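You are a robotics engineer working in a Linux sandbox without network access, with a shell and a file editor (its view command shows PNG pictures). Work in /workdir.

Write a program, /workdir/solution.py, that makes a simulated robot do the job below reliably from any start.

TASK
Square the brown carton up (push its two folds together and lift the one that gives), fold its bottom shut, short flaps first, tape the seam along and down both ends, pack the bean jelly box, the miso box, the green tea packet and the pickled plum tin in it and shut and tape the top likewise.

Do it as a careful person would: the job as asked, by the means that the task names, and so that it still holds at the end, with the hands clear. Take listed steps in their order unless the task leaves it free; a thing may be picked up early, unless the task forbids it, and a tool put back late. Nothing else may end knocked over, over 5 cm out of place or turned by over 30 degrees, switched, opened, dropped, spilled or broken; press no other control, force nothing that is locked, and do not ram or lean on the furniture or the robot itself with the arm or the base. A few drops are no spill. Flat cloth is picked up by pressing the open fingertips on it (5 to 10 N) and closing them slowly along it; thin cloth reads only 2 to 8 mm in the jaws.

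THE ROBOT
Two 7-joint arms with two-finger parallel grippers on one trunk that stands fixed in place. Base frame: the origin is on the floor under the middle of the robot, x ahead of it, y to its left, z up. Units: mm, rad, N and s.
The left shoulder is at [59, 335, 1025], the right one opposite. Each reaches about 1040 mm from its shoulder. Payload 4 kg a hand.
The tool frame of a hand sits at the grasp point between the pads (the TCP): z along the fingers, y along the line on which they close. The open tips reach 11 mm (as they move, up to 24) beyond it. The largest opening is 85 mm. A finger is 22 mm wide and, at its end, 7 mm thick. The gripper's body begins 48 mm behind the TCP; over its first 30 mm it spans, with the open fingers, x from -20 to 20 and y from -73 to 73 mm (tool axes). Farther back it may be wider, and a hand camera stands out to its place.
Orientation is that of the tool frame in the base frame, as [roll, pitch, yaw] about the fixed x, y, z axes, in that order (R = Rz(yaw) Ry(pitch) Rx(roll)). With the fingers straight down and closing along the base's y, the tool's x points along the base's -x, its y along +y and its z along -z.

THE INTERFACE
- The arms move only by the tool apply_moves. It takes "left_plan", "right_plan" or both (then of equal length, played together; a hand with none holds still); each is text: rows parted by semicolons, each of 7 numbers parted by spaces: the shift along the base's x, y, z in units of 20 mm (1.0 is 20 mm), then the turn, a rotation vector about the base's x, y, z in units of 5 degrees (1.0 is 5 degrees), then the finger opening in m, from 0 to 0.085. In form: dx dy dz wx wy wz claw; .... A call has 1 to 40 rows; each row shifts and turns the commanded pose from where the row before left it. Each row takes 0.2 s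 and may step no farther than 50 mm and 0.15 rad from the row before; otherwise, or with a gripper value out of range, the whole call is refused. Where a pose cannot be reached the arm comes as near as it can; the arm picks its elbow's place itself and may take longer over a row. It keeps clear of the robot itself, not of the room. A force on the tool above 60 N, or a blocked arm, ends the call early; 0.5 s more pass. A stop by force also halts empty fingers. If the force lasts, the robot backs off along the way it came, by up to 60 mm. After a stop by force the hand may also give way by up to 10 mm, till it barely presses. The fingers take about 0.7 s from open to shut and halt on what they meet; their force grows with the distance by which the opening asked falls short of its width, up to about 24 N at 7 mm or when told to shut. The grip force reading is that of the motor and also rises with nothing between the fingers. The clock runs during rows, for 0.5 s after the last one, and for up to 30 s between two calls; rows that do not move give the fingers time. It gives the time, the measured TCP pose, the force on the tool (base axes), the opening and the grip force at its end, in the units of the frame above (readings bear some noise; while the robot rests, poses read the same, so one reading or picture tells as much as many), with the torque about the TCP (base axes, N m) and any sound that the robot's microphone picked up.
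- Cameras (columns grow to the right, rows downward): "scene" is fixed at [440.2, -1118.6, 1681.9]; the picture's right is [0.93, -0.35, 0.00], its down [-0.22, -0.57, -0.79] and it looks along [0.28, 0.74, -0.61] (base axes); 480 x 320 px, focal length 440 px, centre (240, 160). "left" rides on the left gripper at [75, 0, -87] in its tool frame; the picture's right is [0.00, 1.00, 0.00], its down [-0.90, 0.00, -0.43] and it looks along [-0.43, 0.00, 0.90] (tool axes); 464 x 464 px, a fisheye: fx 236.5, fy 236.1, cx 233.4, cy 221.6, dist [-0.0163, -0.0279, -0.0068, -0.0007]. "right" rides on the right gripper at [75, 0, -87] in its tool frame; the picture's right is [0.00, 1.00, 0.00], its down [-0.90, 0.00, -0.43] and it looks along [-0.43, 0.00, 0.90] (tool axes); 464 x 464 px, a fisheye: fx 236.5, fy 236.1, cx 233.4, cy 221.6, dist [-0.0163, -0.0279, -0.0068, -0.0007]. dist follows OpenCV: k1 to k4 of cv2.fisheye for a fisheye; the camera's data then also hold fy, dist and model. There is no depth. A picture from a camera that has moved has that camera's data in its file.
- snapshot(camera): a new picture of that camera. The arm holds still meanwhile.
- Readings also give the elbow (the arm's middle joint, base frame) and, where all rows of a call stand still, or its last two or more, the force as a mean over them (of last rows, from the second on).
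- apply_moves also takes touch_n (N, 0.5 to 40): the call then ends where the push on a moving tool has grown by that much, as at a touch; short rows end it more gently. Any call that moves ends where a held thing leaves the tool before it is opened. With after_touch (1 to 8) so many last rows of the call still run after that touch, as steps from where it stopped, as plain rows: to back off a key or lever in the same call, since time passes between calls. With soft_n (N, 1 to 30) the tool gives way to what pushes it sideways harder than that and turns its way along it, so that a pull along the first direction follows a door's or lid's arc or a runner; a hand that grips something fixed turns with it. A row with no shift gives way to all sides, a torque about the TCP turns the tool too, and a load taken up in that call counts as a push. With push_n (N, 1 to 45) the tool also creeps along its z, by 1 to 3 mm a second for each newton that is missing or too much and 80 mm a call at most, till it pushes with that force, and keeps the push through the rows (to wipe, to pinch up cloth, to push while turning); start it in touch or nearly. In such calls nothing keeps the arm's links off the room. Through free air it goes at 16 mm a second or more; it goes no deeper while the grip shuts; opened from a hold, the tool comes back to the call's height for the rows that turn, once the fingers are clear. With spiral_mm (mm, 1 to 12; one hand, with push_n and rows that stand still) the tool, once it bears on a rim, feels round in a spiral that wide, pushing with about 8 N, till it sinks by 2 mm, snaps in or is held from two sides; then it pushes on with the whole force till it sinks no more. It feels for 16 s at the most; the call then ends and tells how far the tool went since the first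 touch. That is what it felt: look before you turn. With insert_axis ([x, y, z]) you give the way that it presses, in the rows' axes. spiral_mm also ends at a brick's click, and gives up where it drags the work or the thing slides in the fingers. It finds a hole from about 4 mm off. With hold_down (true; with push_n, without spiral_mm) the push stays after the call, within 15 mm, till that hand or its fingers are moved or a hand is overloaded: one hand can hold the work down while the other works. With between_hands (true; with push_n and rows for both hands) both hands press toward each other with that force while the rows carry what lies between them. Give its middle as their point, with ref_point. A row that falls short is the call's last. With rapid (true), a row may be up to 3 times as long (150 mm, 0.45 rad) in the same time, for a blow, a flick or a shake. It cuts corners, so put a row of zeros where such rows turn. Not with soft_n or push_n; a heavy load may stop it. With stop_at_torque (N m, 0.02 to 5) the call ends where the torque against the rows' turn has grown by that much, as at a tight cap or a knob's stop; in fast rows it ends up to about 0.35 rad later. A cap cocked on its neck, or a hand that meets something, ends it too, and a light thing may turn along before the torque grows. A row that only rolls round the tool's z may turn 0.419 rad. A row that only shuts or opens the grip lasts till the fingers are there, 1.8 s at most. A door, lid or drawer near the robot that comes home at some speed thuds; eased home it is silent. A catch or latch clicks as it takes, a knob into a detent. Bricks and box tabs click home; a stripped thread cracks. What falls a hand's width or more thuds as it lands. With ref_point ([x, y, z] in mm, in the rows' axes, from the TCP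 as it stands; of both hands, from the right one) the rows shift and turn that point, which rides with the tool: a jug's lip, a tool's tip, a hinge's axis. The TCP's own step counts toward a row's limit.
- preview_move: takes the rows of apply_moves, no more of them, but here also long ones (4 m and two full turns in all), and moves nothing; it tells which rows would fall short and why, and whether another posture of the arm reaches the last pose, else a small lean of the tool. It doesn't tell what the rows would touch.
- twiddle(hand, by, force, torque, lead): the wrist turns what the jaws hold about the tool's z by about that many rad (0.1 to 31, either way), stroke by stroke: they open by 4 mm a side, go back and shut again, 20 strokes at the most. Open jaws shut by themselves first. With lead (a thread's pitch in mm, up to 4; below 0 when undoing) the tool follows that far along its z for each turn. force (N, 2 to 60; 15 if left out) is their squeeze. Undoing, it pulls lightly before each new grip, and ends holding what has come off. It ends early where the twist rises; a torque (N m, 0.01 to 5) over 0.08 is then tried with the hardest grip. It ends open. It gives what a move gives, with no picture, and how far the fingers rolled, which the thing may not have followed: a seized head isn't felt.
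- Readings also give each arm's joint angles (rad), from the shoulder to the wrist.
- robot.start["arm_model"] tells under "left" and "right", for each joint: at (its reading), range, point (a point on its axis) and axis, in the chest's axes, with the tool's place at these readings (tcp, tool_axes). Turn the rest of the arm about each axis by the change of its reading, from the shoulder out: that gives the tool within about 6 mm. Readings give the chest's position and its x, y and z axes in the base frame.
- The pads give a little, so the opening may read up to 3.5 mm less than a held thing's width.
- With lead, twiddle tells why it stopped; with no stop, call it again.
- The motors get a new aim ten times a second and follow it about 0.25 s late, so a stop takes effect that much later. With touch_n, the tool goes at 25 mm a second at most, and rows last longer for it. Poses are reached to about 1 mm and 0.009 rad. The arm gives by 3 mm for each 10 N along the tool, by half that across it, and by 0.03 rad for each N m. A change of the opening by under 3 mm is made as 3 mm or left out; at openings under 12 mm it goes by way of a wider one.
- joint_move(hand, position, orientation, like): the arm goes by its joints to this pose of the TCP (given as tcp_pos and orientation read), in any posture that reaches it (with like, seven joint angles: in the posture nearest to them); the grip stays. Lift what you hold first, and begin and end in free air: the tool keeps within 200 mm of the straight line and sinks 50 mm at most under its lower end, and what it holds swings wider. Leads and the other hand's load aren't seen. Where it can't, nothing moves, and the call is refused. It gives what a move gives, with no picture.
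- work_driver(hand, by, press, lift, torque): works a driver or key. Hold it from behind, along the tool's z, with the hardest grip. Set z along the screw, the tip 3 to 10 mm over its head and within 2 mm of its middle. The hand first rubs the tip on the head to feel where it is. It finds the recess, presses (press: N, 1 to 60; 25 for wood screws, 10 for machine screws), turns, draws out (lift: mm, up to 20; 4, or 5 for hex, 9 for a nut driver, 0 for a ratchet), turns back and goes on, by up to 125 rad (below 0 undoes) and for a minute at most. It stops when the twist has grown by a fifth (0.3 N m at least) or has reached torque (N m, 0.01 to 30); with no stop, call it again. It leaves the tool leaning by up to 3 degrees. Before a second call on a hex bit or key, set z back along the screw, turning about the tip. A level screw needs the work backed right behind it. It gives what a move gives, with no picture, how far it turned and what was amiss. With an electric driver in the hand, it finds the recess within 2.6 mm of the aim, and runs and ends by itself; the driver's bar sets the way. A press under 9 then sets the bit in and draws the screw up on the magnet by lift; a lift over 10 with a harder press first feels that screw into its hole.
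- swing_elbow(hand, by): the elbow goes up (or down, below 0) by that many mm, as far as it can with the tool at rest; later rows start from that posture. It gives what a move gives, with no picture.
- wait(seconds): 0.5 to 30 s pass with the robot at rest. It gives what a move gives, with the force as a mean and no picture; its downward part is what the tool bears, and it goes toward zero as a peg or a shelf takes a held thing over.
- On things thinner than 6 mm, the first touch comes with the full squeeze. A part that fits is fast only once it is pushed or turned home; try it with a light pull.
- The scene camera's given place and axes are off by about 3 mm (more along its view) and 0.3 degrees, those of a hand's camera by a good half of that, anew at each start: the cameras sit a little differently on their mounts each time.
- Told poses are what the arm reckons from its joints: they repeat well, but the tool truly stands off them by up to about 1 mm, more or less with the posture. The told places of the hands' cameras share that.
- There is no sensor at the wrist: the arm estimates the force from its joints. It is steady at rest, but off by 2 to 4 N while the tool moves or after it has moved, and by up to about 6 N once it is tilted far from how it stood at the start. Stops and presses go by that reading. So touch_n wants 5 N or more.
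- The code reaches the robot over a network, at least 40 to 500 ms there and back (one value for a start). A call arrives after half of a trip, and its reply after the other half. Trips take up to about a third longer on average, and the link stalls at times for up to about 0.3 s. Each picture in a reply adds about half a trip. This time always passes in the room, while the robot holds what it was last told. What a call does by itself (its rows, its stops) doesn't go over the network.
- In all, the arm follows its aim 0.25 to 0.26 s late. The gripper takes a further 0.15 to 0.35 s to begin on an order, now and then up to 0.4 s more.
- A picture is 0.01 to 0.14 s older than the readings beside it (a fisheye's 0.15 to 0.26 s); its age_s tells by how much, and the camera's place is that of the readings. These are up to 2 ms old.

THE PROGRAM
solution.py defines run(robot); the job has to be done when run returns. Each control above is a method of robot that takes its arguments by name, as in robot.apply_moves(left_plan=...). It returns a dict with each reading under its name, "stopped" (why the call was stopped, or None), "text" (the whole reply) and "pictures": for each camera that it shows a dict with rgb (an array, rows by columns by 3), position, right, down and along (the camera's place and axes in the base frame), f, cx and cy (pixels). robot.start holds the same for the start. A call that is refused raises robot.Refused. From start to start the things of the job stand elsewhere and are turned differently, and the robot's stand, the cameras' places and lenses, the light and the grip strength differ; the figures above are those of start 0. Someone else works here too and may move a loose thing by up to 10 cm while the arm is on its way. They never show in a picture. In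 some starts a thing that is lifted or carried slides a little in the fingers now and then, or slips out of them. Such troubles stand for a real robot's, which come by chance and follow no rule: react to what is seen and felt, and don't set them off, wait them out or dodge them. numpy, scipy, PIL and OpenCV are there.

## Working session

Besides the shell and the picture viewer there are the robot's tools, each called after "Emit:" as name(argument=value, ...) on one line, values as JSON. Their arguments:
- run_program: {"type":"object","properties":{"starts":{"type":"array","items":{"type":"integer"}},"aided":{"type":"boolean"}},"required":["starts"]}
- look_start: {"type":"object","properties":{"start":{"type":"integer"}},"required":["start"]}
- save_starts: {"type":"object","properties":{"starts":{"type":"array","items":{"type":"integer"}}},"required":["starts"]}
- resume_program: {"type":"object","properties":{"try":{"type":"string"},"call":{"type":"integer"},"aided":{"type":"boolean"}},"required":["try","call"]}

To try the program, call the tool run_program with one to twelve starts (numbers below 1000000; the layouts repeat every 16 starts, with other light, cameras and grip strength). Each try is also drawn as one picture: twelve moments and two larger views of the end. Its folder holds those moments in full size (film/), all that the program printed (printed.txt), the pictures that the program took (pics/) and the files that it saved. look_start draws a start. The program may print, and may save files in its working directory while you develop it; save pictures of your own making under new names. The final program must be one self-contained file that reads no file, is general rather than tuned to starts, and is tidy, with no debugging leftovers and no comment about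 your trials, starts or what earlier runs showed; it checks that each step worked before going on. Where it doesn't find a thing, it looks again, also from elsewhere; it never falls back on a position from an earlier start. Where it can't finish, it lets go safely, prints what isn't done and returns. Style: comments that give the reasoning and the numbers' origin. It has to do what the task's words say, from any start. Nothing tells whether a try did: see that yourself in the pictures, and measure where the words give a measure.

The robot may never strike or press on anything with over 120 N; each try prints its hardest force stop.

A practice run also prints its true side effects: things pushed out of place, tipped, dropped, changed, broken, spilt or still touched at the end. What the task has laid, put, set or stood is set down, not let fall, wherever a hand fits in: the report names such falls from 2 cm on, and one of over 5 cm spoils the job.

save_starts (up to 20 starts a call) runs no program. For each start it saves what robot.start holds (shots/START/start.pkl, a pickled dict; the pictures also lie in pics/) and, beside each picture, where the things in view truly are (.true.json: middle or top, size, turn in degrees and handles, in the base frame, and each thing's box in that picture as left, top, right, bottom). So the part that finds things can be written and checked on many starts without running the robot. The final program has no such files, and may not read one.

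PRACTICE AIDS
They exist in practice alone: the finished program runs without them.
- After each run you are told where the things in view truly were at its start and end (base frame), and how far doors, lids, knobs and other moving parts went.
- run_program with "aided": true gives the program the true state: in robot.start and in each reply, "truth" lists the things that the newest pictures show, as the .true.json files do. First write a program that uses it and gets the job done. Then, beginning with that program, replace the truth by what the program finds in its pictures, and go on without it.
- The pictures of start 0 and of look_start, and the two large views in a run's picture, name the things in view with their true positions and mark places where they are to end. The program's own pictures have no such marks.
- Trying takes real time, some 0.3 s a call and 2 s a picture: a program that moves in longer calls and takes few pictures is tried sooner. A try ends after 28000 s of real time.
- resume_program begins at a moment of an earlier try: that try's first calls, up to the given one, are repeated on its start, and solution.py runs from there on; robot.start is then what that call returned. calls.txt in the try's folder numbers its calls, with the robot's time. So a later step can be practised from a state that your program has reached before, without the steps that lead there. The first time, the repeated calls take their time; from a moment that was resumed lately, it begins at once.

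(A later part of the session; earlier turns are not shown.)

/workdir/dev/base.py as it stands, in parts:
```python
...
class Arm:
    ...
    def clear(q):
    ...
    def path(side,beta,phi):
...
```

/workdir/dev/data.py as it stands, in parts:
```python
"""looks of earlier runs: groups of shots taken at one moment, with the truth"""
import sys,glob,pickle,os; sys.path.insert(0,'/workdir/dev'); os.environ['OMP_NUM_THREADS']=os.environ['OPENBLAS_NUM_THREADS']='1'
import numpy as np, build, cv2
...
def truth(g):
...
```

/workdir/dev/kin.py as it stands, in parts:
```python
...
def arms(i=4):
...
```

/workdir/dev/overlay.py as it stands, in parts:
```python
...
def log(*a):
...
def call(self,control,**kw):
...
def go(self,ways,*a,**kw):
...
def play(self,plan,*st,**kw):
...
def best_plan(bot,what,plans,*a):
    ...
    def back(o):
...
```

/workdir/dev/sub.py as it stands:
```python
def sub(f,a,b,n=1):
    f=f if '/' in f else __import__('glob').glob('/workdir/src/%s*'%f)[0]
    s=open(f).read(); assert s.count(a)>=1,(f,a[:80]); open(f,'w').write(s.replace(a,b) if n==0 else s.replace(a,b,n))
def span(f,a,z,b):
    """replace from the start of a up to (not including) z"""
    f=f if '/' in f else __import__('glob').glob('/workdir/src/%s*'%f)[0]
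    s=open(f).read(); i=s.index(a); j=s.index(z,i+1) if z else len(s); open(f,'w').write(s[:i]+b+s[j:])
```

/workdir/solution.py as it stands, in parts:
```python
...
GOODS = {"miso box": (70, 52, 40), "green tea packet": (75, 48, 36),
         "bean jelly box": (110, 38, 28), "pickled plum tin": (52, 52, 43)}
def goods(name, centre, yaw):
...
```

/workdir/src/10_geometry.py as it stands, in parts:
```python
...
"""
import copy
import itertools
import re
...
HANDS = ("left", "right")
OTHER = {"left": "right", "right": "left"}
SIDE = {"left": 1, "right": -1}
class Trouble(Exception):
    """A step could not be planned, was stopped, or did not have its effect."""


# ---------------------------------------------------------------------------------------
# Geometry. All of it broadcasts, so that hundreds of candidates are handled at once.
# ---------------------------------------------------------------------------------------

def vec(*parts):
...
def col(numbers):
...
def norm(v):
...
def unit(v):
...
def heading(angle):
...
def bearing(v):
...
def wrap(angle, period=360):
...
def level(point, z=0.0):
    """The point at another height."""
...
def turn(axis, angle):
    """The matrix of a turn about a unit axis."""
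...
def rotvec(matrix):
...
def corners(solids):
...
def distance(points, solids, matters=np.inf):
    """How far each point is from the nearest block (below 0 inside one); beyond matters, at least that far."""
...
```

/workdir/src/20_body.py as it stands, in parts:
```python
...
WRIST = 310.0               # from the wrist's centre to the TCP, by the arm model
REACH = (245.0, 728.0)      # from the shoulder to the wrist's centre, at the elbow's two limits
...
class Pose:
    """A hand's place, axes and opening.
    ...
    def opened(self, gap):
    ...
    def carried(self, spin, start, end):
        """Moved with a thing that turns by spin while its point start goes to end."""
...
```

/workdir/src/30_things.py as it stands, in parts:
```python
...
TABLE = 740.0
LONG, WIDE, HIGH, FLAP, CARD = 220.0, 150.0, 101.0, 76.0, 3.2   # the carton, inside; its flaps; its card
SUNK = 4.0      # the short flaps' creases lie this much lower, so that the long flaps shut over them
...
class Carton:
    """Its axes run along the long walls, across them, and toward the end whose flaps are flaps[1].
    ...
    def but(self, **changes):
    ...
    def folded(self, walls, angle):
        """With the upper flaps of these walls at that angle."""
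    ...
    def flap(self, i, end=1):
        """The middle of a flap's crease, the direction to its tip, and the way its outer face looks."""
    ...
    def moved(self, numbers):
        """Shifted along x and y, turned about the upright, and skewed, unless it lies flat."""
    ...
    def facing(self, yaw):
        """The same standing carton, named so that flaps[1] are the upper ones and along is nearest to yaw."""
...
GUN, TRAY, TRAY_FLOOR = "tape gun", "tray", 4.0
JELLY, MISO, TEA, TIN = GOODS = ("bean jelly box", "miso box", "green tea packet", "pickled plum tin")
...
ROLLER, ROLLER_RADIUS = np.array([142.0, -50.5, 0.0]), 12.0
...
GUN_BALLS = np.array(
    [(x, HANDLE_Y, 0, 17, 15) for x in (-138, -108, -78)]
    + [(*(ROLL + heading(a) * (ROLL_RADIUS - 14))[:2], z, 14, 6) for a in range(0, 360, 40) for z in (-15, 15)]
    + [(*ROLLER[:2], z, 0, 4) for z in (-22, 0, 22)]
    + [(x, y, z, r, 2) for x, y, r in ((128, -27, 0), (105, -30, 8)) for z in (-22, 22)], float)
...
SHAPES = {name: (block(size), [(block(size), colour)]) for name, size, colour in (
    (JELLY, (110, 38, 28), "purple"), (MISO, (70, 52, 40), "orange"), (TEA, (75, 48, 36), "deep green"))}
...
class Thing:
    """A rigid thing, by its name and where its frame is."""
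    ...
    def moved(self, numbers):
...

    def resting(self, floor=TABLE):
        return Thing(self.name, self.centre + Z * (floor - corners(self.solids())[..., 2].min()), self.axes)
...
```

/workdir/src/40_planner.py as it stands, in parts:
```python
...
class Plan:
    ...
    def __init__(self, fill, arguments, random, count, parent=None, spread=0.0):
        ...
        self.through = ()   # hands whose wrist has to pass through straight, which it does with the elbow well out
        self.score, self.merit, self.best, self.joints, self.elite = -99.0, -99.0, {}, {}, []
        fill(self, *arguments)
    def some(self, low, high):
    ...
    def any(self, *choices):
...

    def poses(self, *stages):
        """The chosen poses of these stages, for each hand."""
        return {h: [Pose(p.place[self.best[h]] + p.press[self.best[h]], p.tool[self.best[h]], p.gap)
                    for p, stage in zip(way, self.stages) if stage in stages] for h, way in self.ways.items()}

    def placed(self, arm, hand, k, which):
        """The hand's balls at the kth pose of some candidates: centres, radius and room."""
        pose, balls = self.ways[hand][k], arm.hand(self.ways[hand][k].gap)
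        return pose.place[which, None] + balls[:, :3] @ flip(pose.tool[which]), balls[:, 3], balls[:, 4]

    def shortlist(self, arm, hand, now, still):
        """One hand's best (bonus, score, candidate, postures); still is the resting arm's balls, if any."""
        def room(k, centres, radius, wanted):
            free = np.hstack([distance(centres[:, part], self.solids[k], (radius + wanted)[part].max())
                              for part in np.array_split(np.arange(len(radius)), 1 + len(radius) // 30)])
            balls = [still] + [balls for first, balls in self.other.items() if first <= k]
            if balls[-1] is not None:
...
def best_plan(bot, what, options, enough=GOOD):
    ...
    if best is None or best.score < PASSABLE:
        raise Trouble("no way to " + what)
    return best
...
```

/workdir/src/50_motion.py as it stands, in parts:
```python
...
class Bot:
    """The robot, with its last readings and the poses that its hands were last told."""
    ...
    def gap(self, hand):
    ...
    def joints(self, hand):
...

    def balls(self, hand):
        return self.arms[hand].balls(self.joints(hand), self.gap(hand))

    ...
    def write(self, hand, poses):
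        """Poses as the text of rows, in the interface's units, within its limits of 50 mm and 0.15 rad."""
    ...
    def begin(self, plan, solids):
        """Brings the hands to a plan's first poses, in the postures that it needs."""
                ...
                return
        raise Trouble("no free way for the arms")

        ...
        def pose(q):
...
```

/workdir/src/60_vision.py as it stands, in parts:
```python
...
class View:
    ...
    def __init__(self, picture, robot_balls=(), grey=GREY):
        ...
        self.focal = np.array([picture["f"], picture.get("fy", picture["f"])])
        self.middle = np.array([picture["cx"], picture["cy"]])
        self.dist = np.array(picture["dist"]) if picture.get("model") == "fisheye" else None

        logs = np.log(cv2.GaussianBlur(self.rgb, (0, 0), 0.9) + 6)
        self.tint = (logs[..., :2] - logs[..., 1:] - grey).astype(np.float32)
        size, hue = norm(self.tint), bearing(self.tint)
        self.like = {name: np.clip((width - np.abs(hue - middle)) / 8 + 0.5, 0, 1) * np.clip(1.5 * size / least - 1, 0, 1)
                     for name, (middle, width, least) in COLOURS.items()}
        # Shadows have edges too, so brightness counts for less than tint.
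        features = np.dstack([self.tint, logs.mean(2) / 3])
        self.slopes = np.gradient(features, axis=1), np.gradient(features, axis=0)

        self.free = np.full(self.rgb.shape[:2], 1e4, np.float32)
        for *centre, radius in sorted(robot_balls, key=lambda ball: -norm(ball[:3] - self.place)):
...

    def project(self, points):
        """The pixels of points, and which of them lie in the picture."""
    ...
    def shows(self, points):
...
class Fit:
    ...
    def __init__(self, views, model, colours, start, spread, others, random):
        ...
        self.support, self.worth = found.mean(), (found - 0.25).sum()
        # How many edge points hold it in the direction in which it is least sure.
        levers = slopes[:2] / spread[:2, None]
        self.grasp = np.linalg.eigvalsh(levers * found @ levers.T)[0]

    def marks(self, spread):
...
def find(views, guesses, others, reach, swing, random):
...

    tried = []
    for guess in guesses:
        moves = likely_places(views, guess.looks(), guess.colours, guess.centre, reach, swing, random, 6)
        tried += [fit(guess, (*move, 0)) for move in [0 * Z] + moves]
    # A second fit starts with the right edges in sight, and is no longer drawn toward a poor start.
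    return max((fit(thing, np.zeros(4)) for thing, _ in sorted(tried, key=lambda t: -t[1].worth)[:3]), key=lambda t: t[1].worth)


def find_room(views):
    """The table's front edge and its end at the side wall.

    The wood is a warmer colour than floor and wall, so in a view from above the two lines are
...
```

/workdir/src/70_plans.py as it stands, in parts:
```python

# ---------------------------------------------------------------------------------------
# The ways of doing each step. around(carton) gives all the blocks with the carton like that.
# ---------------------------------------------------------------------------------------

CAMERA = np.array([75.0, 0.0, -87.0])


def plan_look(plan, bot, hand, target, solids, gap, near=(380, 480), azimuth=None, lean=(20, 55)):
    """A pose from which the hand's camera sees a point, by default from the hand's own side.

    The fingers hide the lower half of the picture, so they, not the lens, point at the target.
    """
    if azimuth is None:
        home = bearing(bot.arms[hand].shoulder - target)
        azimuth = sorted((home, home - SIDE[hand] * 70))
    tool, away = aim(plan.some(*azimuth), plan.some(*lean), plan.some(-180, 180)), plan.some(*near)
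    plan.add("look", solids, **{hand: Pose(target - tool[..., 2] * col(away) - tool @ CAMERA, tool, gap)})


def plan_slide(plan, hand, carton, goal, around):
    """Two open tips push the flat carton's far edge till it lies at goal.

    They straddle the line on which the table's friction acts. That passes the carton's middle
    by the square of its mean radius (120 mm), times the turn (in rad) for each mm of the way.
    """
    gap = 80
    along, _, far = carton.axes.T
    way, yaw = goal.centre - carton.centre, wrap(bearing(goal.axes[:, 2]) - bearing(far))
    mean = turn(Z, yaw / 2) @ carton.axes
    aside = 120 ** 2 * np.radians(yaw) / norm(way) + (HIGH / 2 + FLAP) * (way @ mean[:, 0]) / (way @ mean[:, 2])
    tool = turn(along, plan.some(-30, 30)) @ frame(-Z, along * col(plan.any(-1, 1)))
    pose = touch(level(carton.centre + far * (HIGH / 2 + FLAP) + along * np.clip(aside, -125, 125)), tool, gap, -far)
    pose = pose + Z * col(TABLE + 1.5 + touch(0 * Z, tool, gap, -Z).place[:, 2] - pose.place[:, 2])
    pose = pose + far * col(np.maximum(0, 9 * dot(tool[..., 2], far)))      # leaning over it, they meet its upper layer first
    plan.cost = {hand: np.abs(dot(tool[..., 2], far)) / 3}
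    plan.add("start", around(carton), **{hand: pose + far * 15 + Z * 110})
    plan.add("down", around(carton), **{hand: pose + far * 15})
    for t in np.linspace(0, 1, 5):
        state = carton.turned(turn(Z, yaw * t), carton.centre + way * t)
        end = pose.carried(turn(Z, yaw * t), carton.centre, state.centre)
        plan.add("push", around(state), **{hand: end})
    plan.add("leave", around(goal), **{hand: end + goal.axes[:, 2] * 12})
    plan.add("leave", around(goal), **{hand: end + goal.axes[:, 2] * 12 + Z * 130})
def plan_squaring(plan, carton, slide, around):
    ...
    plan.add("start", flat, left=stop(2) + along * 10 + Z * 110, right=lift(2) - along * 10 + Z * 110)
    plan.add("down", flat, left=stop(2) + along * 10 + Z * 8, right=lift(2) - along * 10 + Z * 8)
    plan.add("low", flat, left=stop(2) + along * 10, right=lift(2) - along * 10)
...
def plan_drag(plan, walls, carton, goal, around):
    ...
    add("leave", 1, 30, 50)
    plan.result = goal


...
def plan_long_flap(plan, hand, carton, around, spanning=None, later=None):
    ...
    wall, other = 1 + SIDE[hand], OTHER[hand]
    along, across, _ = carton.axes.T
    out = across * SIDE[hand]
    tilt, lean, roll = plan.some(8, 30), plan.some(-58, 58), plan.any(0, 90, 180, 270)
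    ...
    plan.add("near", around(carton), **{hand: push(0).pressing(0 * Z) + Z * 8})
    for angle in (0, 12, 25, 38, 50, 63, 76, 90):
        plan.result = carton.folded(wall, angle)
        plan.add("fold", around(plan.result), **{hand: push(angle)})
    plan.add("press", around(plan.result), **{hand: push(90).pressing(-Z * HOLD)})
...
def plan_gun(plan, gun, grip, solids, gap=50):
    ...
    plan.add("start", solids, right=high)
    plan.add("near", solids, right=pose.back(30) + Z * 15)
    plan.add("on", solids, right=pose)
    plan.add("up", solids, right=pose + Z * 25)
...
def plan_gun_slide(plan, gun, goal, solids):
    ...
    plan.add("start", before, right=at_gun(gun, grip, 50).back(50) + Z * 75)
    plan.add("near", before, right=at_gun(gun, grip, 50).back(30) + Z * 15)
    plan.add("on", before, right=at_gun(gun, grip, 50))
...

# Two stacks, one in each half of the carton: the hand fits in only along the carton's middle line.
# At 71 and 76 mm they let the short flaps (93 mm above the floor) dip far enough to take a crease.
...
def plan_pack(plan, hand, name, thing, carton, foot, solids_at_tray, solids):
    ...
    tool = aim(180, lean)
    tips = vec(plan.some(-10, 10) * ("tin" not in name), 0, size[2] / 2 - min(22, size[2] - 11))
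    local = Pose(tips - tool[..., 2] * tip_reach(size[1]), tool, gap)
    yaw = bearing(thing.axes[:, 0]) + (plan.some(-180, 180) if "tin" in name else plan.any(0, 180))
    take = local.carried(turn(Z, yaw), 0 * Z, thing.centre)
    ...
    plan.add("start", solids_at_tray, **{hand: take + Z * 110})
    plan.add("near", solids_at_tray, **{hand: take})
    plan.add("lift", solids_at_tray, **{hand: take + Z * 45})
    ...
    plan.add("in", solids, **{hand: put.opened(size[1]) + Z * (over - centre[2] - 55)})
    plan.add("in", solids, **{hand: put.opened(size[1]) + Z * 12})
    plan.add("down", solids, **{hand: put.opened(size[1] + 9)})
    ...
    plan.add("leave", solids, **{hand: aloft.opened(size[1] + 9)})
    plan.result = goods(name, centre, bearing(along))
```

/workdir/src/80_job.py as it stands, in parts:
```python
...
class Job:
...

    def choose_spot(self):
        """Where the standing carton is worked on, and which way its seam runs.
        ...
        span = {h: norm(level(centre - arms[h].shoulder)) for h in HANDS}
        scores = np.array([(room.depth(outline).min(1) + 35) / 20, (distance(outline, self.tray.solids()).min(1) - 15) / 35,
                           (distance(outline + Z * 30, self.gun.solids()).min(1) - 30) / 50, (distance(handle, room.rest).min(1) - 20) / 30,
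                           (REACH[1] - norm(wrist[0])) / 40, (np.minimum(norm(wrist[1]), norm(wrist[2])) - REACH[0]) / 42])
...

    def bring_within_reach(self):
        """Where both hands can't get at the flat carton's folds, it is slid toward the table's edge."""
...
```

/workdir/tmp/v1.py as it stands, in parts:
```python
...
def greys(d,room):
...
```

```bash
cd /workdir; cp -r src tmp/src_ctx7; cat > tmp/e.py <<'EOF'
import sys; sys.path.insert(0,'dev')
from sub import *
sub('60','''np.array([picture["cx"], picture["cy"]])''','''np.array([picture["cx"], picture["cy"]]) - 0.5    # counted from the first pixel's middle''')
sub('60','''        # How many edge points hold it in the direction in which it is least sure.
        levers = slopes[:2] / spread[:2, None]
        self.grasp = np.linalg.eigvalsh(levers * found @ levers.T)[0]
''','''        # How many edge points hold it in the way in which it is least sure; a round thing's turn doesn't count.
        levers = np.array([slope / np.abs(slope).max() for slope in slopes[:3] if np.abs(slope).max() > 1.2])
        self.grasp = np.linalg.eigvalsh(levers * found @ levers.T)[0]

    def convincing(self):
        """Right fits have 0.4 to 0.9 of their edges borne out, chance ones under 0.35."""
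        return self.support > 0.36 and self.worth > 12 and self.grasp > 2.5
''')
span('60','    tried = []\n','def find_room','''    tried = []
    for guess in guesses:
        moves = likely_places(views, guess.looks(), guess.colours, guess.centre, reach, swing, random, 6)
        tried += [fit(guess, (*move, 0)) for move in [0 * Z] + moves]
    # A second fit starts with the right edges in sight, and is no longer drawn toward a poor start.
    expected, *rivals = (fit(thing, np.zeros(4)) for thing, _ in tried[:1] + sorted(tried[1:], key=lambda t: -t[1].worth)[:3])
    rival = max(rivals, key=lambda t: t[1].worth)
    return expected if expected[1].worth > 0.87 * rival[1].worth else rival


''')
sub('40','''        self.score, self.merit, self.best''','''        self.correction = np.eye(3), 0 * Z, 0 * Z
        self.score, self.merit, self.best''')
span('40','    def poses(self','    def placed','''    def poses(self, *stages):
        """The chosen poses of these stages, for each hand."""
        return {h: [Pose(p.place[self.best[h]] + p.press[self.best[h]], p.tool[self.best[h]], p.gap).carried(*self.correction)
                    for p, stage in zip(way, self.stages) if stage in stages] for h, way in self.ways.items()}

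    def follow(self, planned, seen):
        """Moves the plan with a thing that isn't quite where it was planned for. Tells whether that will do."""
        spin = seen.axes @ planned.axes.T
        self.correction = spin, planned.centre, level(seen.centre, planned.centre[2])
        return norm(seen.centre - planned.centre) < 9 and np.degrees(norm(rotvec(spin))) < 4

    def outcome(self):
        spin, start, end = self.correction
        return self.result.turned(spin, end + spin @ (self.result.centre - start))

''')
# plans
sub('70','''    plan.add("down", around(carton), **{hand: pose + far * 15})''','''    plan.add("hover", around(carton), **{hand: pose + far * 15 + Z * 30})
    plan.add("down", around(carton), **{hand: pose + far * 15})''')
sub('70','''    plan.add("leave", around(goal), **{hand: end + goal.axes[:, 2] * 12})''','''    plan.result = goal
    plan.add("leave", around(goal), **{hand: end + goal.axes[:, 2] * 12})''')
sub('70','''    plan.add("down", flat, left=stop(2) + along * 10 + Z * 8, right=lift(2) - along * 10 + Z * 8)''','''    plan.add("hover", flat, left=stop(2) + along * 10 + Z * 30, right=lift(2) - along * 10 + Z * 30)
    plan.add("down", flat, left=stop(2) + along * 10 + Z * 8, right=lift(2) - along * 10 + Z * 8)''')
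sub('70','''    for angle in (0, 12, 25, 38, 50, 63, 76, 90):
        plan.result = carton.folded(wall, angle)
        plan.add("fold", around''','''    for angle in (0, 12, 25, 38, 50, 63, 76, 90):
        plan.result = carton.folded(wall, angle)
        plan.add("bend" if angle < 40 else "fold", around''')
sub('70','''    plan.add("near", solids, right=pose.back(30) + Z * 15)
''','''    plan.add("hover", solids, right=pose.back(30) + Z * 35)
''')
sub('70','''    plan.add("near", before, right=at_gun(gun, grip, 50).back(30) + Z * 15)''','''    plan.add("hover", before, right=at_gun(gun, grip, 50).back(30) + Z * 35)''')
span('70','# Two stacks, one in each','    along, across, _ = carton.axes.T\n    gap = size','''def plan_pack(plan, hand, thing, carton, foot, solids_at_tray, solids):
    """A hand takes a thing by its long sides and stands it in the carton with the middle of its foot at foot."""
    size, lengthwise = thing.outline()
    round_ = thing.name == TIN and abs(thing.axes[2, 2]) > 0.7
''')
sub('70','''* ("tin" not in name), 0''','''* (thing.name != TIN), 0''')
sub('70','''yaw = bearing(thing.axes[:, 0]) + (plan.some(-180, 180) if "tin" in name else plan.any(0, 180))''','''yaw = lengthwise + (plan.some(-180, 180) if round_ else plan.any(0, 180))''')
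sub('70','''    plan.add("near", solids_at_tray, **{hand: take})''','''    plan.add("hover", solids_at_tray, **{hand: take + Z * 48})
    plan.add("near", solids_at_tray, **{hand: take})''')
sub('70','''put.opened(size[1]) + Z * 12})''','''put.opened(size[1]) + Z * 20})''')
sub('70','''    plan.result = goods(name, centre, bearing(along))''','''    plan.result = thing.turned(turn(Z, bearing(along) - lengthwise), centre)''')
sub('30','''    def resting(self, floor=TABLE):''','''    def outline(self):
        """Its length, width and height as it lies, and the bearing of its length."""
        size = 2 * SHAPES[self.name][0][0, 12:] if self.name != TIN else np.array([52.0, 52.0, 43.0])
        upright = np.abs(self.axes[2]).argmax()
        length, width = sorted({0, 1, 2} - {upright}, key=lambda axis: -size[axis])
        return size[[length, width, upright]], bearing(self.axes[:, length])

    def resting(self, floor=TABLE):''')
EOF
python3 tmp/e.py; grep -n "def plan_pack" -A12 src/70_plans.py | head -20; python3 - <<'EOF'
s=open('/workdir/src/80_job.py').read()
i=s.index('    def choose_spot'); j=s.index('    def bring_within_reach')
keep=s[i:j].replace('self.tray.solids()','self.things[TRAY].solids()').replace('self.gun.solids()','self.things[GUN].solids()')
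head='''

# ---------------------------------------------------------------------------------------
# Knowing where things are
# ---------------------------------------------------------------------------------------

class Scene:
    """Where everything is thought to be, and the looking that keeps that true."""

    def __init__(self, robot):
        self.bot = Bot(robot)
        self.greys = dict.fromkeys(HANDS, GREY)
        self.room = self.carton = None
        self.things = {}    # by name, what lies about
        self.packed = {}    # by name, what is in the carton, in the carton's own frame
        self.grip = None    # while the right hand has the gun: the tool's place and axes in the gun's frame
        self.busy = set()   # the hands that hold flaps down

    def contents(self, carton=None):
        carton = carton or self.carton
        return [thing.turned(carton.axes, carton.centre + carton.axes @ thing.centre) for thing in self.packed.values()]

    def around(self, carton=None, without=()):
        """Everything that can be bumped into. Things that are to stay untouched count 4 mm larger."""
        carton = carton or self.carton
        unexplored = self.room.table + np.r_[70 * Z, np.zeros(12)]
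        return np.vstack([self.room.table, self.room.rest, carton.solids() if carton else unexplored]
                         + [thing.solids() for thing in self.contents(carton)]
                         + [thing.solids(4) for name, thing in self.things.items() if name not in without])

    def nearest(self, point):
        """The hands, the one with the shorter way to a point first."""
        return sorted(HANDS, key=lambda h: norm(self.bot.arms[h].shoulder - point))

    def view(self, hand):
        self.bot.call("snapshot", camera=hand)
        return View(self.bot.last["pictures"][hand], np.vstack([self.bot.balls(h, False) for h in HANDS]), self.greys[hand])

    def look_at(self, hand, target, near=(300, 420), turned=0):
        """Takes a hand to where it sees a point from as high above as it can."""
        bot, solids = self.bot, self.around()
        home = bearing(bot.arms[hand].shoulder - target) + turned
        looks = ((plan_look, bot, hand, target, solids, bot.told[hand].gap, near, (home - 50, home + 50), (0, lean)) for lean in (20, 45, 65))
        bot.begin(best_plan(bot, "look", looks), solids)

    def stand_back(self, hand):
        """Takes a hand out of the other one's way, to where it sees the carton."""
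        solids = self.around()
        look = (plan_look, self.bot, hand, self.carton.centre, solids, self.bot.told[hand].gap)
        self.bot.begin(best_plan(self.bot, "stand back", [look]), solids)

    def search(self, guesses, views, reach=120, swing=30):
        """Finds a thing near one of some guesses; where these views don't show it, free hands look again from elsewhere.

        Gives the thing, and whether the hands could stay where they were.
        """
        name, centre = guesses[0].name, guesses[0].centre
        near = [self.carton, *self.contents(), *self.things.values()]
        others = np.vstack([np.zeros((0, 15))] + [t.solids() for t in near if t and t.name not in (name, TRAY)])
        hands = [h for h in self.nearest(centre) if h not in self.busy | self.bot.carrying]
        for again, turned in enumerate((0, 60, -60, 0, 120, None)):
            thing, fit = find(views, guesses, others, reach + 40 * again, min(swing + 30 * again, 180), self.bot.random)
            if fit.convincing():
                return thing, not again
            if turned is None or not hands:
                raise Trouble("I could not find the " + name)
            hand = hands[again // 3 % len(hands)]
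            with contextlib.suppress(NoWay):
                self.look_at(hand, centre, turned=turned)
            views = [self.view(hand)]

    def survey(self):
        """The tray is looked for on the table's left third, the carton on its middle and the gun on its right."""
        room = self.room = find_room([View(picture) for picture in self.bot.robot.start["pictures"].values()])
        at = lambda left, depth=180: room.corner + room.deep * col(depth) + room.leftward * col(left)
        for hand, left in zip(HANDS, (-330, -950)):
            self.look_at(hand, at(left))
        views, random = [], self.bot.random
        for hand in HANDS:
            # The mat is the only grey on the table: its tint is the camera's colour cast.
            view = self.view(hand)
            pixels, seen = view.shows(at(random.uniform(-1100, -200, 3000), random.uniform(30, 330, 3000)))
            tints = view.sample(view.tint, pixels[seen])
            self.greys[hand] = GREY + np.median(np.vstack([tints[norm(tints) < 0.12], (0, 0)]), 0)
            views.append(view.against(self.greys[hand]))
        # Flat cartons lie with their bottom flaps toward the packer.
        flat = Carton(at(-650), np.column_stack([room.leftward, Z, room.deep]), 2).resting()
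        carton = self.search([flat], views, 250, 50)[0]
        for name, left, swing in ((GUN, -950, 90), (TRAY, -330, 90)):
            self.things[name] = self.search([Thing(name, at(left), turn(Z, room.yaw)).resting()], views, 250, swing)[0]
        for name in GOODS:
            guess = Thing(name, self.things[TRAY].centre, self.things[TRAY].axes).resting(TABLE + TRAY_FLOOR)
            self.things[name] = self.search([guess], views, 120, 90)[0]
        self.carton = carton

    def see_carton(self, *rivals):
        """Looks where the carton is, or whether one of these rival states is nearer the truth. Tells whether the hands stayed."""
        views = [self.view(h) for h in HANDS]
        if not self.busy:
            self.carton, stayed = self.search([self.carton, *rivals], views)
            return stayed
        # Held down, it can't have gone far; and the hands that hold it may see next to nothing of it.
        carton, fit = find(views, [self.carton], np.zeros((0, 15)), 10, 4, self.bot.random)
        if fit.convincing() and norm(carton.centre - self.carton.centre) < 40:
            self.carton = carton
        return True

    def see_flaps(self, walls):
        """Measures how far some upper flaps are folded, and gives the least of their angles."""
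        views = [self.view(h) for h in HANDS]
        for wall in walls:
            state = lambda n: self.carton.folded(wall, n[3]).moved(n * (1, 1, 1, 0))
            fits = [Fit(views, lambda n: state(n).looks(), Carton.colours, (0, 0, 0, angle), (5, 5, 3, 7), np.zeros((0, 15)), self.bot.random)
                    for angle in range(0, 91, 10)]
            # Without clear evidence to the contrary, the flap is where it should be.
            best = max(fits, key=lambda f: f.worth - min(abs(f.numbers[3] - self.carton.flaps[1, wall]) / 4, 5))
            if best.convincing():
                self.carton = state(best.numbers)
        return self.carton.flaps[1, walls].min()

    def see_thing(self, name, hand):
        """Looks where a thing is now. Tells whether the hands stayed."""
        self.things[name], stayed = self.search([self.things[name]], [self.view(hand)], swing=45)
        return stayed

    def hold_gun(self, grip):
        """Notes how the right hand holds the gun, or (None) that it doesn't."""
        self.grip = grip
        self.bot.arms["right"].load = (np.zeros((0, 5)) if grip is None
                                       else np.hstack([(GUN_BALLS[:, :3] - grip[0]) @ grip[1], GUN_BALLS[:, 3:]]))

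    def see_grip(self):
        """Between the pads the gun can slide two ways and pivot. Tells whether its roller is still where it was."""
        place, tool, grip, view = self.bot.place("right"), self.bot.tool("right"), self.grip, self.view("right")
        slid = lambda n: (grip[0] + vec(n[0], 0, n[1]), turn(Y, n[2]) @ grip[1])

        def gun(held):
            return Thing(GUN, place - tool @ held[1].T @ held[0], tool @ held[1].T)

        fits = [Fit([view], lambda n: gun(slid(n)).looks(), gun(grip).colours, (along, 0, pivot), (5, 5, 4), np.zeros((0, 15)), self.bot.random)
                for pivot in range(-32, 33, 8) for along in (-20, 0, 20)]
        best = max(fits, key=lambda f: f.worth - norm(f.numbers) / 4)
        if best.support < 0.45:
            raise Trouble("the tape gun is not in the hand as it should be")
        self.hold_gun(slid(best.numbers))
        roller = [held.centre + held.axes @ ROLLER for held in (gun(grip), gun(self.grip))]
        return norm(roller[1] - roller[0]) < 5


# ---------------------------------------------------------------------------------------
# The job
# ---------------------------------------------------------------------------------------

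class Job(Scene):
    def __init__(self, robot):
        super().__init__(robot)
        self.spot = self.seam = self.holding = None
        self.gun_home = self.gun_taken = None       # where the gun belongs, and where it was picked up

    def prepare(self, what, plans, name="carton", hand=None):
        """Plans a step and goes to its start. There, and again just above a thing, it looks whether that has been moved."""
        def unmoved():
            stayed = self.see_thing(name, hand) if hand else self.see_carton()
            return stayed and plan.follow(planned, self.things.get(name, self.carton))

        for _ in range(5):
            planned, plan = self.things.get(name, self.carton), best_plan(self.bot, what, plans())
            self.bot.begin(plan, self.around())
            if unmoved():
                if "hover" not in plan.stages:
                    return plan
                self.bot.play(plan, "hover")
                if unmoved():
                    return plan
        raise Trouble("the %s kept moving" % name)

    def check_squeeze(self, leftward, least):
        """Whether something between the hands holds them apart, by least mm more than they were told."""
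        bot = self.bot
        return sum(SIDE[h] * (bot.place(h) - bot.told[h].place) @ leftward for h in HANDS) > least

    def check_there(self, hand, slack):
        """Whether nothing keeps a hand more than slack mm from where it was told to be."""
        return norm(self.bot.place(hand) - self.bot.told[hand].place) < slack

    def check_heard(self, sound, plan, *stages, **options):
        """Whether playing these stages makes a sound."""
        before = self.bot.heard.count(sound)
        self.bot.play(plan, *stages, **options)
        return self.bot.heard.count(sound) > before

    def check_gap(self, hand, width):
        return -4.5 < self.bot.gap(hand) - width < 3

    def take(self, plan, stage, hand, width):
        """Goes down round a thing, feeling for anything in the way, and grips it."""
        bot = self.bot
        if not bot.play(plan, stage, step=8, touch_n=9):
            bot.grip(**{hand: 0})
            if self.check_gap(hand, width):
                return
        bot.go({hand: plan.poses("hover")[hand]})
        raise Trouble("the fingers did not get hold of it")

'''
tail='''    def squarings(self):
        # Leaning over at 135 degrees, the left wall must pass above the tray and what is on it.
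        carton = self.carton
        fold = carton.wall(0)[0] + carton.axes[:, 0] * LONG / 2
        free = distance(fold + carton.axes[:, 2] * col(np.linspace(-127, 127, 9)), self.things[TRAY].solids()).min()
        return ((plan_squaring, carton, slide, self.around) for slide in np.clip(np.array([75, 120, 45]) - free, 0, 110))

    def slide_carton(self):
        bot, hand = self.bot, self.nearest(self.carton.centre)[0]
        self.stand_back(OTHER[hand])
        plan = self.prepare("slide the carton", lambda: [(plan_slide, hand, self.carton, self.handier(), self.around)])
        bot.play(plan, "down")
        bot.play(plan, "push", step=6, angle=0.03)
        bot.play(plan, "leave")
        self.carton = plan.outcome()
        self.see_carton()

    def square(self):
        """Where both hands can't get at the flat carton's folds, it is first slid toward the table's edge."""
        bot, higher, tried, slides = self.bot, 0.0, [], 0
        while self.carton.skew < 70:
            try:
                plan = self.prepare("square the carton", self.squarings)
            except NoWay:
                slides += 1
                if slides > 3:
                    raise
                self.slide_carton()
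                continue
            bot.play(plan, "down")
            bot.play(plan, "low", step=4)
            # Heights count to a millimetre here, so the arms' own small misses are made up for.
            shift = {h: Z * (bot.told[h].place[2] - bot.place(h)[2]) for h in HANDS}
            shift["right"] = shift["right"] + Z * higher
            bot.play(plan, "squeeze", shift=shift, step=3)
            met = self.check_squeeze(self.carton.axes[:, 0], 8)
            if met:
                bot.play(plan, "crack", shift=shift, step=3)
            if not (met and self.check_squeeze(self.carton.axes[:, 0], 6)):
                # A tip that met nothing has passed over the fold; one that met it and slipped off may be too low as well.
                bot.go({h: way[::-1] for h, way in plan.poses("hover", "down", "low", "squeeze", "crack" * met).items()}, step=8)
                tried.append(higher)
                higher = min(tried) - 1.3 if not met or higher > 0 or 1.3 in tried else 1.3
                if len(tried) > 4:
                    raise Trouble("the carton's fold did not give")
                continue
            bot.play(plan, "raise", step=7, angle=0.06)
            bot.play(plan, "let go", step=25)
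            bot.play(plan, "beyond", step=8)
            bot.call("wait", seconds=15)    # card creeps: the creases take their set only after some seconds
            bot.play(plan, "back", step=8)
            bot.play(plan, "leave")
            flat, self.carton = self.carton, plan.outcome().but(skew=86).resting()
            self.see_carton(flat)

    def quarter_turn(self, index, end):
        """Turns the carton about one of its axes (by index) toward having its end (+1 or -1) up."""
        def plans():
            carton = self.carton
            axis = carton.axes[:, index] * np.sign(carton.axes[:, index] @ heading(self.room.yaw / 2 + 90))
            senses = [s for s in (1, -1) if (turn(axis, 90 * s) @ carton.axes[:, 2])[2] * end > -0.5]
            wanted = wrap(self.seam + 90 * index - bearing(axis), 180)
            for yaw, spot in ((np.clip(wanted, -25, 25), self.spot), (0, carton.centre)):
                for driver, sense in itertools.product(self.nearest(carton.centre), senses):
                    yield (plan_quarter_turn, carton, axis, sense, driver, yaw, spot, self.around)

        plan = self.prepare("turn the carton", plans)
        self.bot.play(plan, "near")
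        self.bot.play(plan, "take", step=5)
        self.bot.play(plan, "turn", step=12, angle=0.07)
        self.bot.play(plan, "set", step=5)
        self.bot.play(plan, "leave")
        unturned, self.carton = self.carton, plan.outcome()
        self.see_carton(unturned.but(centre=level(self.carton.centre, unturned.centre[2])))

    def stand(self, end):
        """Turns the carton till its end (+1 or -1, in its present frame) is up."""
        for _ in range(5):
            upright = self.carton.axes[2]
            if upright[2] * end > 0.7:
                return
            self.quarter_turn(0 if abs(upright[1]) > 0.7 else 1, end)
        raise Trouble("the carton would not turn")

    def put_in_place(self):
        """Draws the standing carton to the spot, its seam the right way; and sets it square, unless tape does that."""
        def plans():
            carton = self.carton
            upright = [i for i in range(4) if carton.flaps[1, i] < 15]
            for yaw in sorted((self.seam, self.seam + 180), key=lambda a: abs(wrap(a - bearing(carton.axes[:, 0])))):
                goal = carton.turned(turn(Z, yaw - bearing(carton.axes[:, 0])), level(self.spot, carton.centre[2]))
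                for wall in sorted(upright, key=lambda i: norm(carton.wall(i)[0] - bot.arms[hand].shoulder) + 100 * (i % 2)):
                    walls = {hand: wall, OTHER[hand]: (wall + 2) % 4} if both else {hand: wall}
                    yield plan_drag, walls, carton, goal.but(skew=90) if both else goal, self.around

        bot = self.bot
        for attempt in range(5):
            self.carton = self.carton.facing(self.seam)
            off, turned = norm(level(self.carton.centre - self.spot)), abs(bearing(self.carton.axes[:, 0]) - self.seam)
            askew = self.carton.flaps[0].min() < 45 and abs(self.carton.skew - 90) > 2.2 + attempt / 4
            if off < 14 and turned < 4 and not askew:
                return
            both = askew and off < 40 and turned < 12
            hand = self.nearest(self.spot)[1 if both else 0]
            if not both:
                self.stand_back(OTHER[hand])
            plan = self.prepare("move the carton", plans)
            bot.play(plan, "near", step=12)
            bot.grip(**dict.fromkeys(plan.ways, 0))
            bot.play(plan, "drag", "set", gap=0, step=12, angle=0.07)
            bot.grip(**dict.fromkeys(plan.ways, 26))
            bot.play(plan, "leave")
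            self.carton = plan.outcome()
            self.see_carton()
        raise Trouble("the carton would not go to its place")

    def deepest(self, wall):
        """How far a short flap can be folded in before its tip meets what is packed."""
        inward = self.carton.axes[:, 0] * (2 - wall)
        tops = [corners(thing.solids())[..., 2].max() for thing in self.contents() if (thing.centre - self.carton.centre) @ inward > 0]
        room = self.carton.flap(wall)[0][2] - max(tops, default=0) - 3
        return 90 + np.degrees(np.arcsin(min(room / FLAP, 0.45)))

    def crease(self):
        """Folds each short flap in, so that it stays more than half shut."""
        bot = self.bot
        for _ in range(5):
            self.put_in_place()
            wall = min((1, 3), key=lambda i: (self.carton.flaps[1, i] > 45, self.deepest(i)))
            if self.carton.flaps[1, wall] > 45:
                return
            hand = self.nearest(self.carton.centre)[0]
            if self.carton.flaps[1].max() < 10:
                self.stand_back(OTHER[hand])
            plan = self.prepare("fold a short flap", lambda: [(plan_crease, hand, self.carton, wall, self.deepest(wall) - less, self.around)
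                                                             for less in (0, 8)])
            bot.play(plan, "near")
            bot.play(plan, "fold", step=6, angle=0.06)
            if self.check_there(hand, 9):
                bot.call("wait", seconds=8)     # for the crease to take its set
            bot.play(plan, "leave", step=12)
            self.carton = plan.outcome()
            self.see_flaps([wall])
        raise Trouble("a short flap would not fold")

    def shut(self):
        """Folds the upper flaps, short ones first, and leaves the left hand holding them."""
        self.crease()
        bot, creased = self.bot, self.carton
        holder, helper = self.nearest(self.carton.centre)
        plan = self.prepare("hold the short flaps down",
                            lambda: [(plan_span, holder, self.carton, wall, self.around) for wall in sorted((1, 3), key=self.deepest)])
        bot.play(plan, "near")
        bot.play(plan, "catch", "span", step=5, angle=0.05)
        self.carton, self.busy = plan.outcome(), {holder}
        first = self.prepare("fold a long flap", lambda: [(plan_long_flap, helper, self.carton, self.around, bot.told[holder])])
        bot.play(first, "near", only=helper, step=10)
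        bot.play(first, "bend", "fold", "press", only=helper, step=6, angle=0.06)
        bot.play(first, "withdraw", only=holder)
        if helper == "left":
            bot.play(first, "turn", only=helper, step=6)
        self.carton, self.busy = first.outcome(), {helper}
        later = bot.arms["left"].balls(first.joints["left"][-1], 62) if helper == "left" else bot.balls("right")
        second = self.prepare("fold a long flap", lambda: [(plan_long_flap, holder, self.carton, self.around, None, later)])
        bot.play(second, "near", step=10)
        bot.play(second, "bend", "fold", "press", "turn", step=6, angle=0.06)
        folds = {helper: first, holder: second}
        bot.play(folds["left"], "spread", "hold", only="left", step=5)
        bot.play(folds["right"], "leave", only="right")
        self.holding, self.busy = folds["left"].poses("spread")["left"][-1], {"left"}
        self.carton = self.carton.folded([0, 1, 2, 3], 90)
        self.see_carton()

    def slide_gun(self, goal):
        """goal() gives where the gun is to lie."""
        bot = self.bot
        plan = self.prepare("slide the tape gun", lambda: [(plan_gun_slide, self.things[GUN], goal(), self.around(without=[GUN]))], GUN, "right")
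        self.take(plan, "on", "right", 22)
        bot.play(plan, "slide", gap=0, step=8, angle=0.04)
        bot.grip(right=50)
        bot.play(plan, "leave")
        self.things[GUN] = plan.outcome()

    def take_gun(self):
        """The gun is carried by a steep grip; where the arm doesn't reach that, it first slides the gun nearer."""
        def excess():
            way = bot.arms["right"].shoulder - at_gun(self.things[GUN], grip, 0).back(WRIST).place
            return unit(level(way)), norm(way) - REACH[1] + 20

        def nearer():
            home.append(self.things[GUN])
            return home[-1].turned(np.eye(3), home[-1].centre + excess()[0] * (excess()[1] + 15))

        bot, grip, home = self.bot, gun_grip(), []
        if excess()[1] > 0:
            self.slide_gun(nearer)
            self.gun_home = self.gun_home or home[-1]
        plan = self.prepare("take the tape gun", lambda: [(plan_gun, self.things[GUN], grip, self.around())], GUN, "right")
        self.take(plan, "on", "right", 22)
        self.gun_taken = self.things.pop(GUN)
        self.hold_gun(grip)
        bot.carrying.add("right")
        bot.play(plan, "up", gap=0, step=10)
        self.see_grip()

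    def tape(self):
        bot, solids = self.bot, self.around()
        for _ in range(4):
            plan = best_plan(bot, "tape the seam", [(plan_tape, self.carton, self.grip, self.holding, solids)])
            bot.begin(plan, solids)
            if self.see_grip():
                break
        bot.play(plan, "stick", "on", step=6, angle=0.05)
        bot.play(plan, "make way", step=12)
        bot.play(plan, "brace", step=6)
        bot.play(plan, "along", "off", step=7, angle=0.05)
        if not any(self.check_heard("snap", plan, stage, step=4, angle=0.03) for stage in ("cut", "cut again")):
            raise Trouble("the blade did not cut the tape")
        bot.play(plan, "leave", step=10)
        bot.play(plan, "let go")
        self.busy = set()

    def put_gun_back(self):
        bot, solids = self.bot, self.around()
        self.see_grip()
        self.stand_back("left")
        for _ in range(4):
            grip = self.grip
            self.hold_gun(None)     # the plan is to bring the gun to the table, not to keep it clear of it
            plan = best_plan(bot, "put the tape gun back", [(plan_gun, self.gun_taken, grip, solids, 0)])
            self.hold_gun(grip)
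            bot.begin(plan, solids)
            if self.see_grip():
                break
        lying = plan.poses("on")["right"][0]
        bot.go({"right": [lying + Z * 15]})
        bot.go({"right": [lying + Z * -2]}, step=3)
        bot.carrying.clear()
        self.hold_gun(None)
        self.things[GUN] = self.gun_taken
        bot.grip(right=50)
        bot.go({"right": [p.opened(50) for p in plan.poses("start", "hover")["right"][::-1]]})
        self.see_thing(GUN, "right")

    def slide_gun_home(self):
        if self.gun_home:
            self.slide_gun(lambda: self.gun_home)

    def foot(self, name):
        """Where a thing is to stand. The hand fits in only on the carton's middle line, so there are two stacks.

        They are kept as low as can be, for the short flaps must dip in to take a crease.
        """
        carton, rest = self.carton, [name] + [other for other in GOODS if other in self.things and other != name]
        tops = {half: sum(t.outline()[0][2] for t in self.packed.values() if t.centre[0] * half > 0) for half in (1, -1)}
        heights = np.array([self.things[other].outline()[0][2] for other in rest])
        halves = min(itertools.product((1, -1), repeat=len(rest)),
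                     key=lambda halves: max(top + heights @ np.equal(halves, half) for half, top in tops.items()))
        return carton.centre + carton.axes[:, 0] * halves[0] * 46 + Z * (SUNK - HIGH / 2 + tops[halves[0]])

    def pack(self, name):
        bot = self.bot
        hand, other = self.nearest(self.things[name].centre)
        self.stand_back(other)
        self.see_carton()
        carton = self.carton
        plan = self.prepare("pack the " + name, lambda: [(plan_pack, hand, self.things[name], carton, self.foot(name),
                                                          self.around(without=[TRAY]), self.around(without=[name]))], name, hand)
        width = self.things[name].outline()[0][1]
        self.take(plan, "near", hand, width)
        bot.carrying.add(hand)
        bot.play(plan, "lift", gap=0, step=12)
        plan.follow(carton, carton)
        bot.play(plan, "carry", gap=0, step=18)
        bot.play(plan, "in", gap=0, step=10)
        bot.play(plan, "down", gap=0, step=4, shift={hand: -3 * Z}, touch_n=7)
        bot.carrying.clear()
        bot.grip(**{hand: width + 9})
        bot.play(plan, "leave", step=15)
        del self.things[name]
        self.packed[name] = plan.result.turned(carton.axes.T, (plan.result.centre - carton.centre) @ carton.axes)

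    def steps(self):
        seal = lambda end: [("shut the " + end, self.shut), ("take the tape gun", self.take_gun),
                            ("tape the " + end, self.tape), ("put the tape gun back", self.put_gun_back)]
        return ([("find the things", self.survey), ("choose where to work", self.choose_spot), ("square the carton", self.square),
                 ("stand the carton bottom up", lambda: self.stand(-1)), ("put it in place", self.put_in_place)]
                + seal("bottom")
                + [("turn the carton over", lambda: self.stand(-1)), ("put it in place", self.put_in_place)]
                + [("pack the " + name, lambda name=name: self.pack(name)) for name in GOODS]
                + seal("top") + [("slide the tape gun home", self.slide_gun_home)])
'''
open('/workdir/src/80_job.py','w').write(head+keep+tail)
import sys; sys.path.insert(0,'/workdir/dev')
from sub import *
sub('10','import copy\n','import contextlib\nimport copy\n')
sub('10','''its effect."""
''','''its effect."""


class NoWay(Trouble):
    """No pose or route was found for a step; nothing has been touched."""
''')
sub('40','raise Trouble("no way to "','raise NoWay("no way to "')
sub('50','raise Trouble("no free way','raise NoWay("no free way')
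sub('50','''    def balls(self, hand):
        return self.arms[hand].balls(self.joints(hand), self.gap(hand))''','''    def balls(self, hand, loaded=True):
        balls = self.arms[hand].balls(self.joints(hand), self.gap(hand))
        return balls if loaded else balls[:len(balls) - len(self.arms[hand].load)]''')
span('60','        logs = np.log(cv2','        self.free =','''        logs = np.log(cv2.GaussianBlur(self.rgb, (0, 0), 0.9) + 6)
        self.raw_tint = logs[..., :2] - logs[..., 1:]
        self.against(grey)
        # Shadows have edges too, so brightness counts for less than tint.
        features = np.dstack([self.raw_tint, logs.mean(2) / 3])
        self.slopes = np.gradient(features, axis=1), np.gradient(features, axis=0)

''')
sub('60','''    def project(self''','''    def against(self, grey):
        """Works out how much each pixel is like each colour, given the mat's own tint."""
        self.tint = (self.raw_tint - grey).astype(np.float32)
        size, hue = norm(self.tint), bearing(self.tint)
        self.like = {name: np.clip((width - np.abs(hue - middle)) / 8 + 0.5, 0, 1) * np.clip(1.5 * size / least - 1, 0, 1)
                     for name, (middle, width, least) in COLOURS.items()}
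        return self

    def project(self''')
EOF
```

```text
414:def plan_pack(plan, hand, thing, carton, foot, solids_at_tray, solids):
415-    """A hand takes a thing by its long sides and stands it in the carton with the middle of its foot at foot."""
416-    size, lengthwise = thing.outline()
417-    round_ = thing.name == TIN and abs(thing.axes[2, 2]) > 0.7
418-    along, across, _ = carton.axes.T
419-    gap = size[1] + 18
420-    lean = plan.some(0, 32) * plan.any(0, 1, 1)
421-    # In the thing's frame: the hand leans along its length, the camera on the upper side.
422-    tool = aim(180, lean)
423-    tips = vec(plan.some(-10, 10) * (thing.name != TIN), 0, size[2] / 2 - min(22, size[2] - 11))
424-    local = Pose(tips - tool[..., 2] * tip_reach(size[1]), tool, gap)
425-    yaw = lengthwise + (plan.some(-180, 180) if round_ else plan.any(0, 180))
426-    take = local.carried(turn(Z, yaw), 0 * Z, thing.centre)
```

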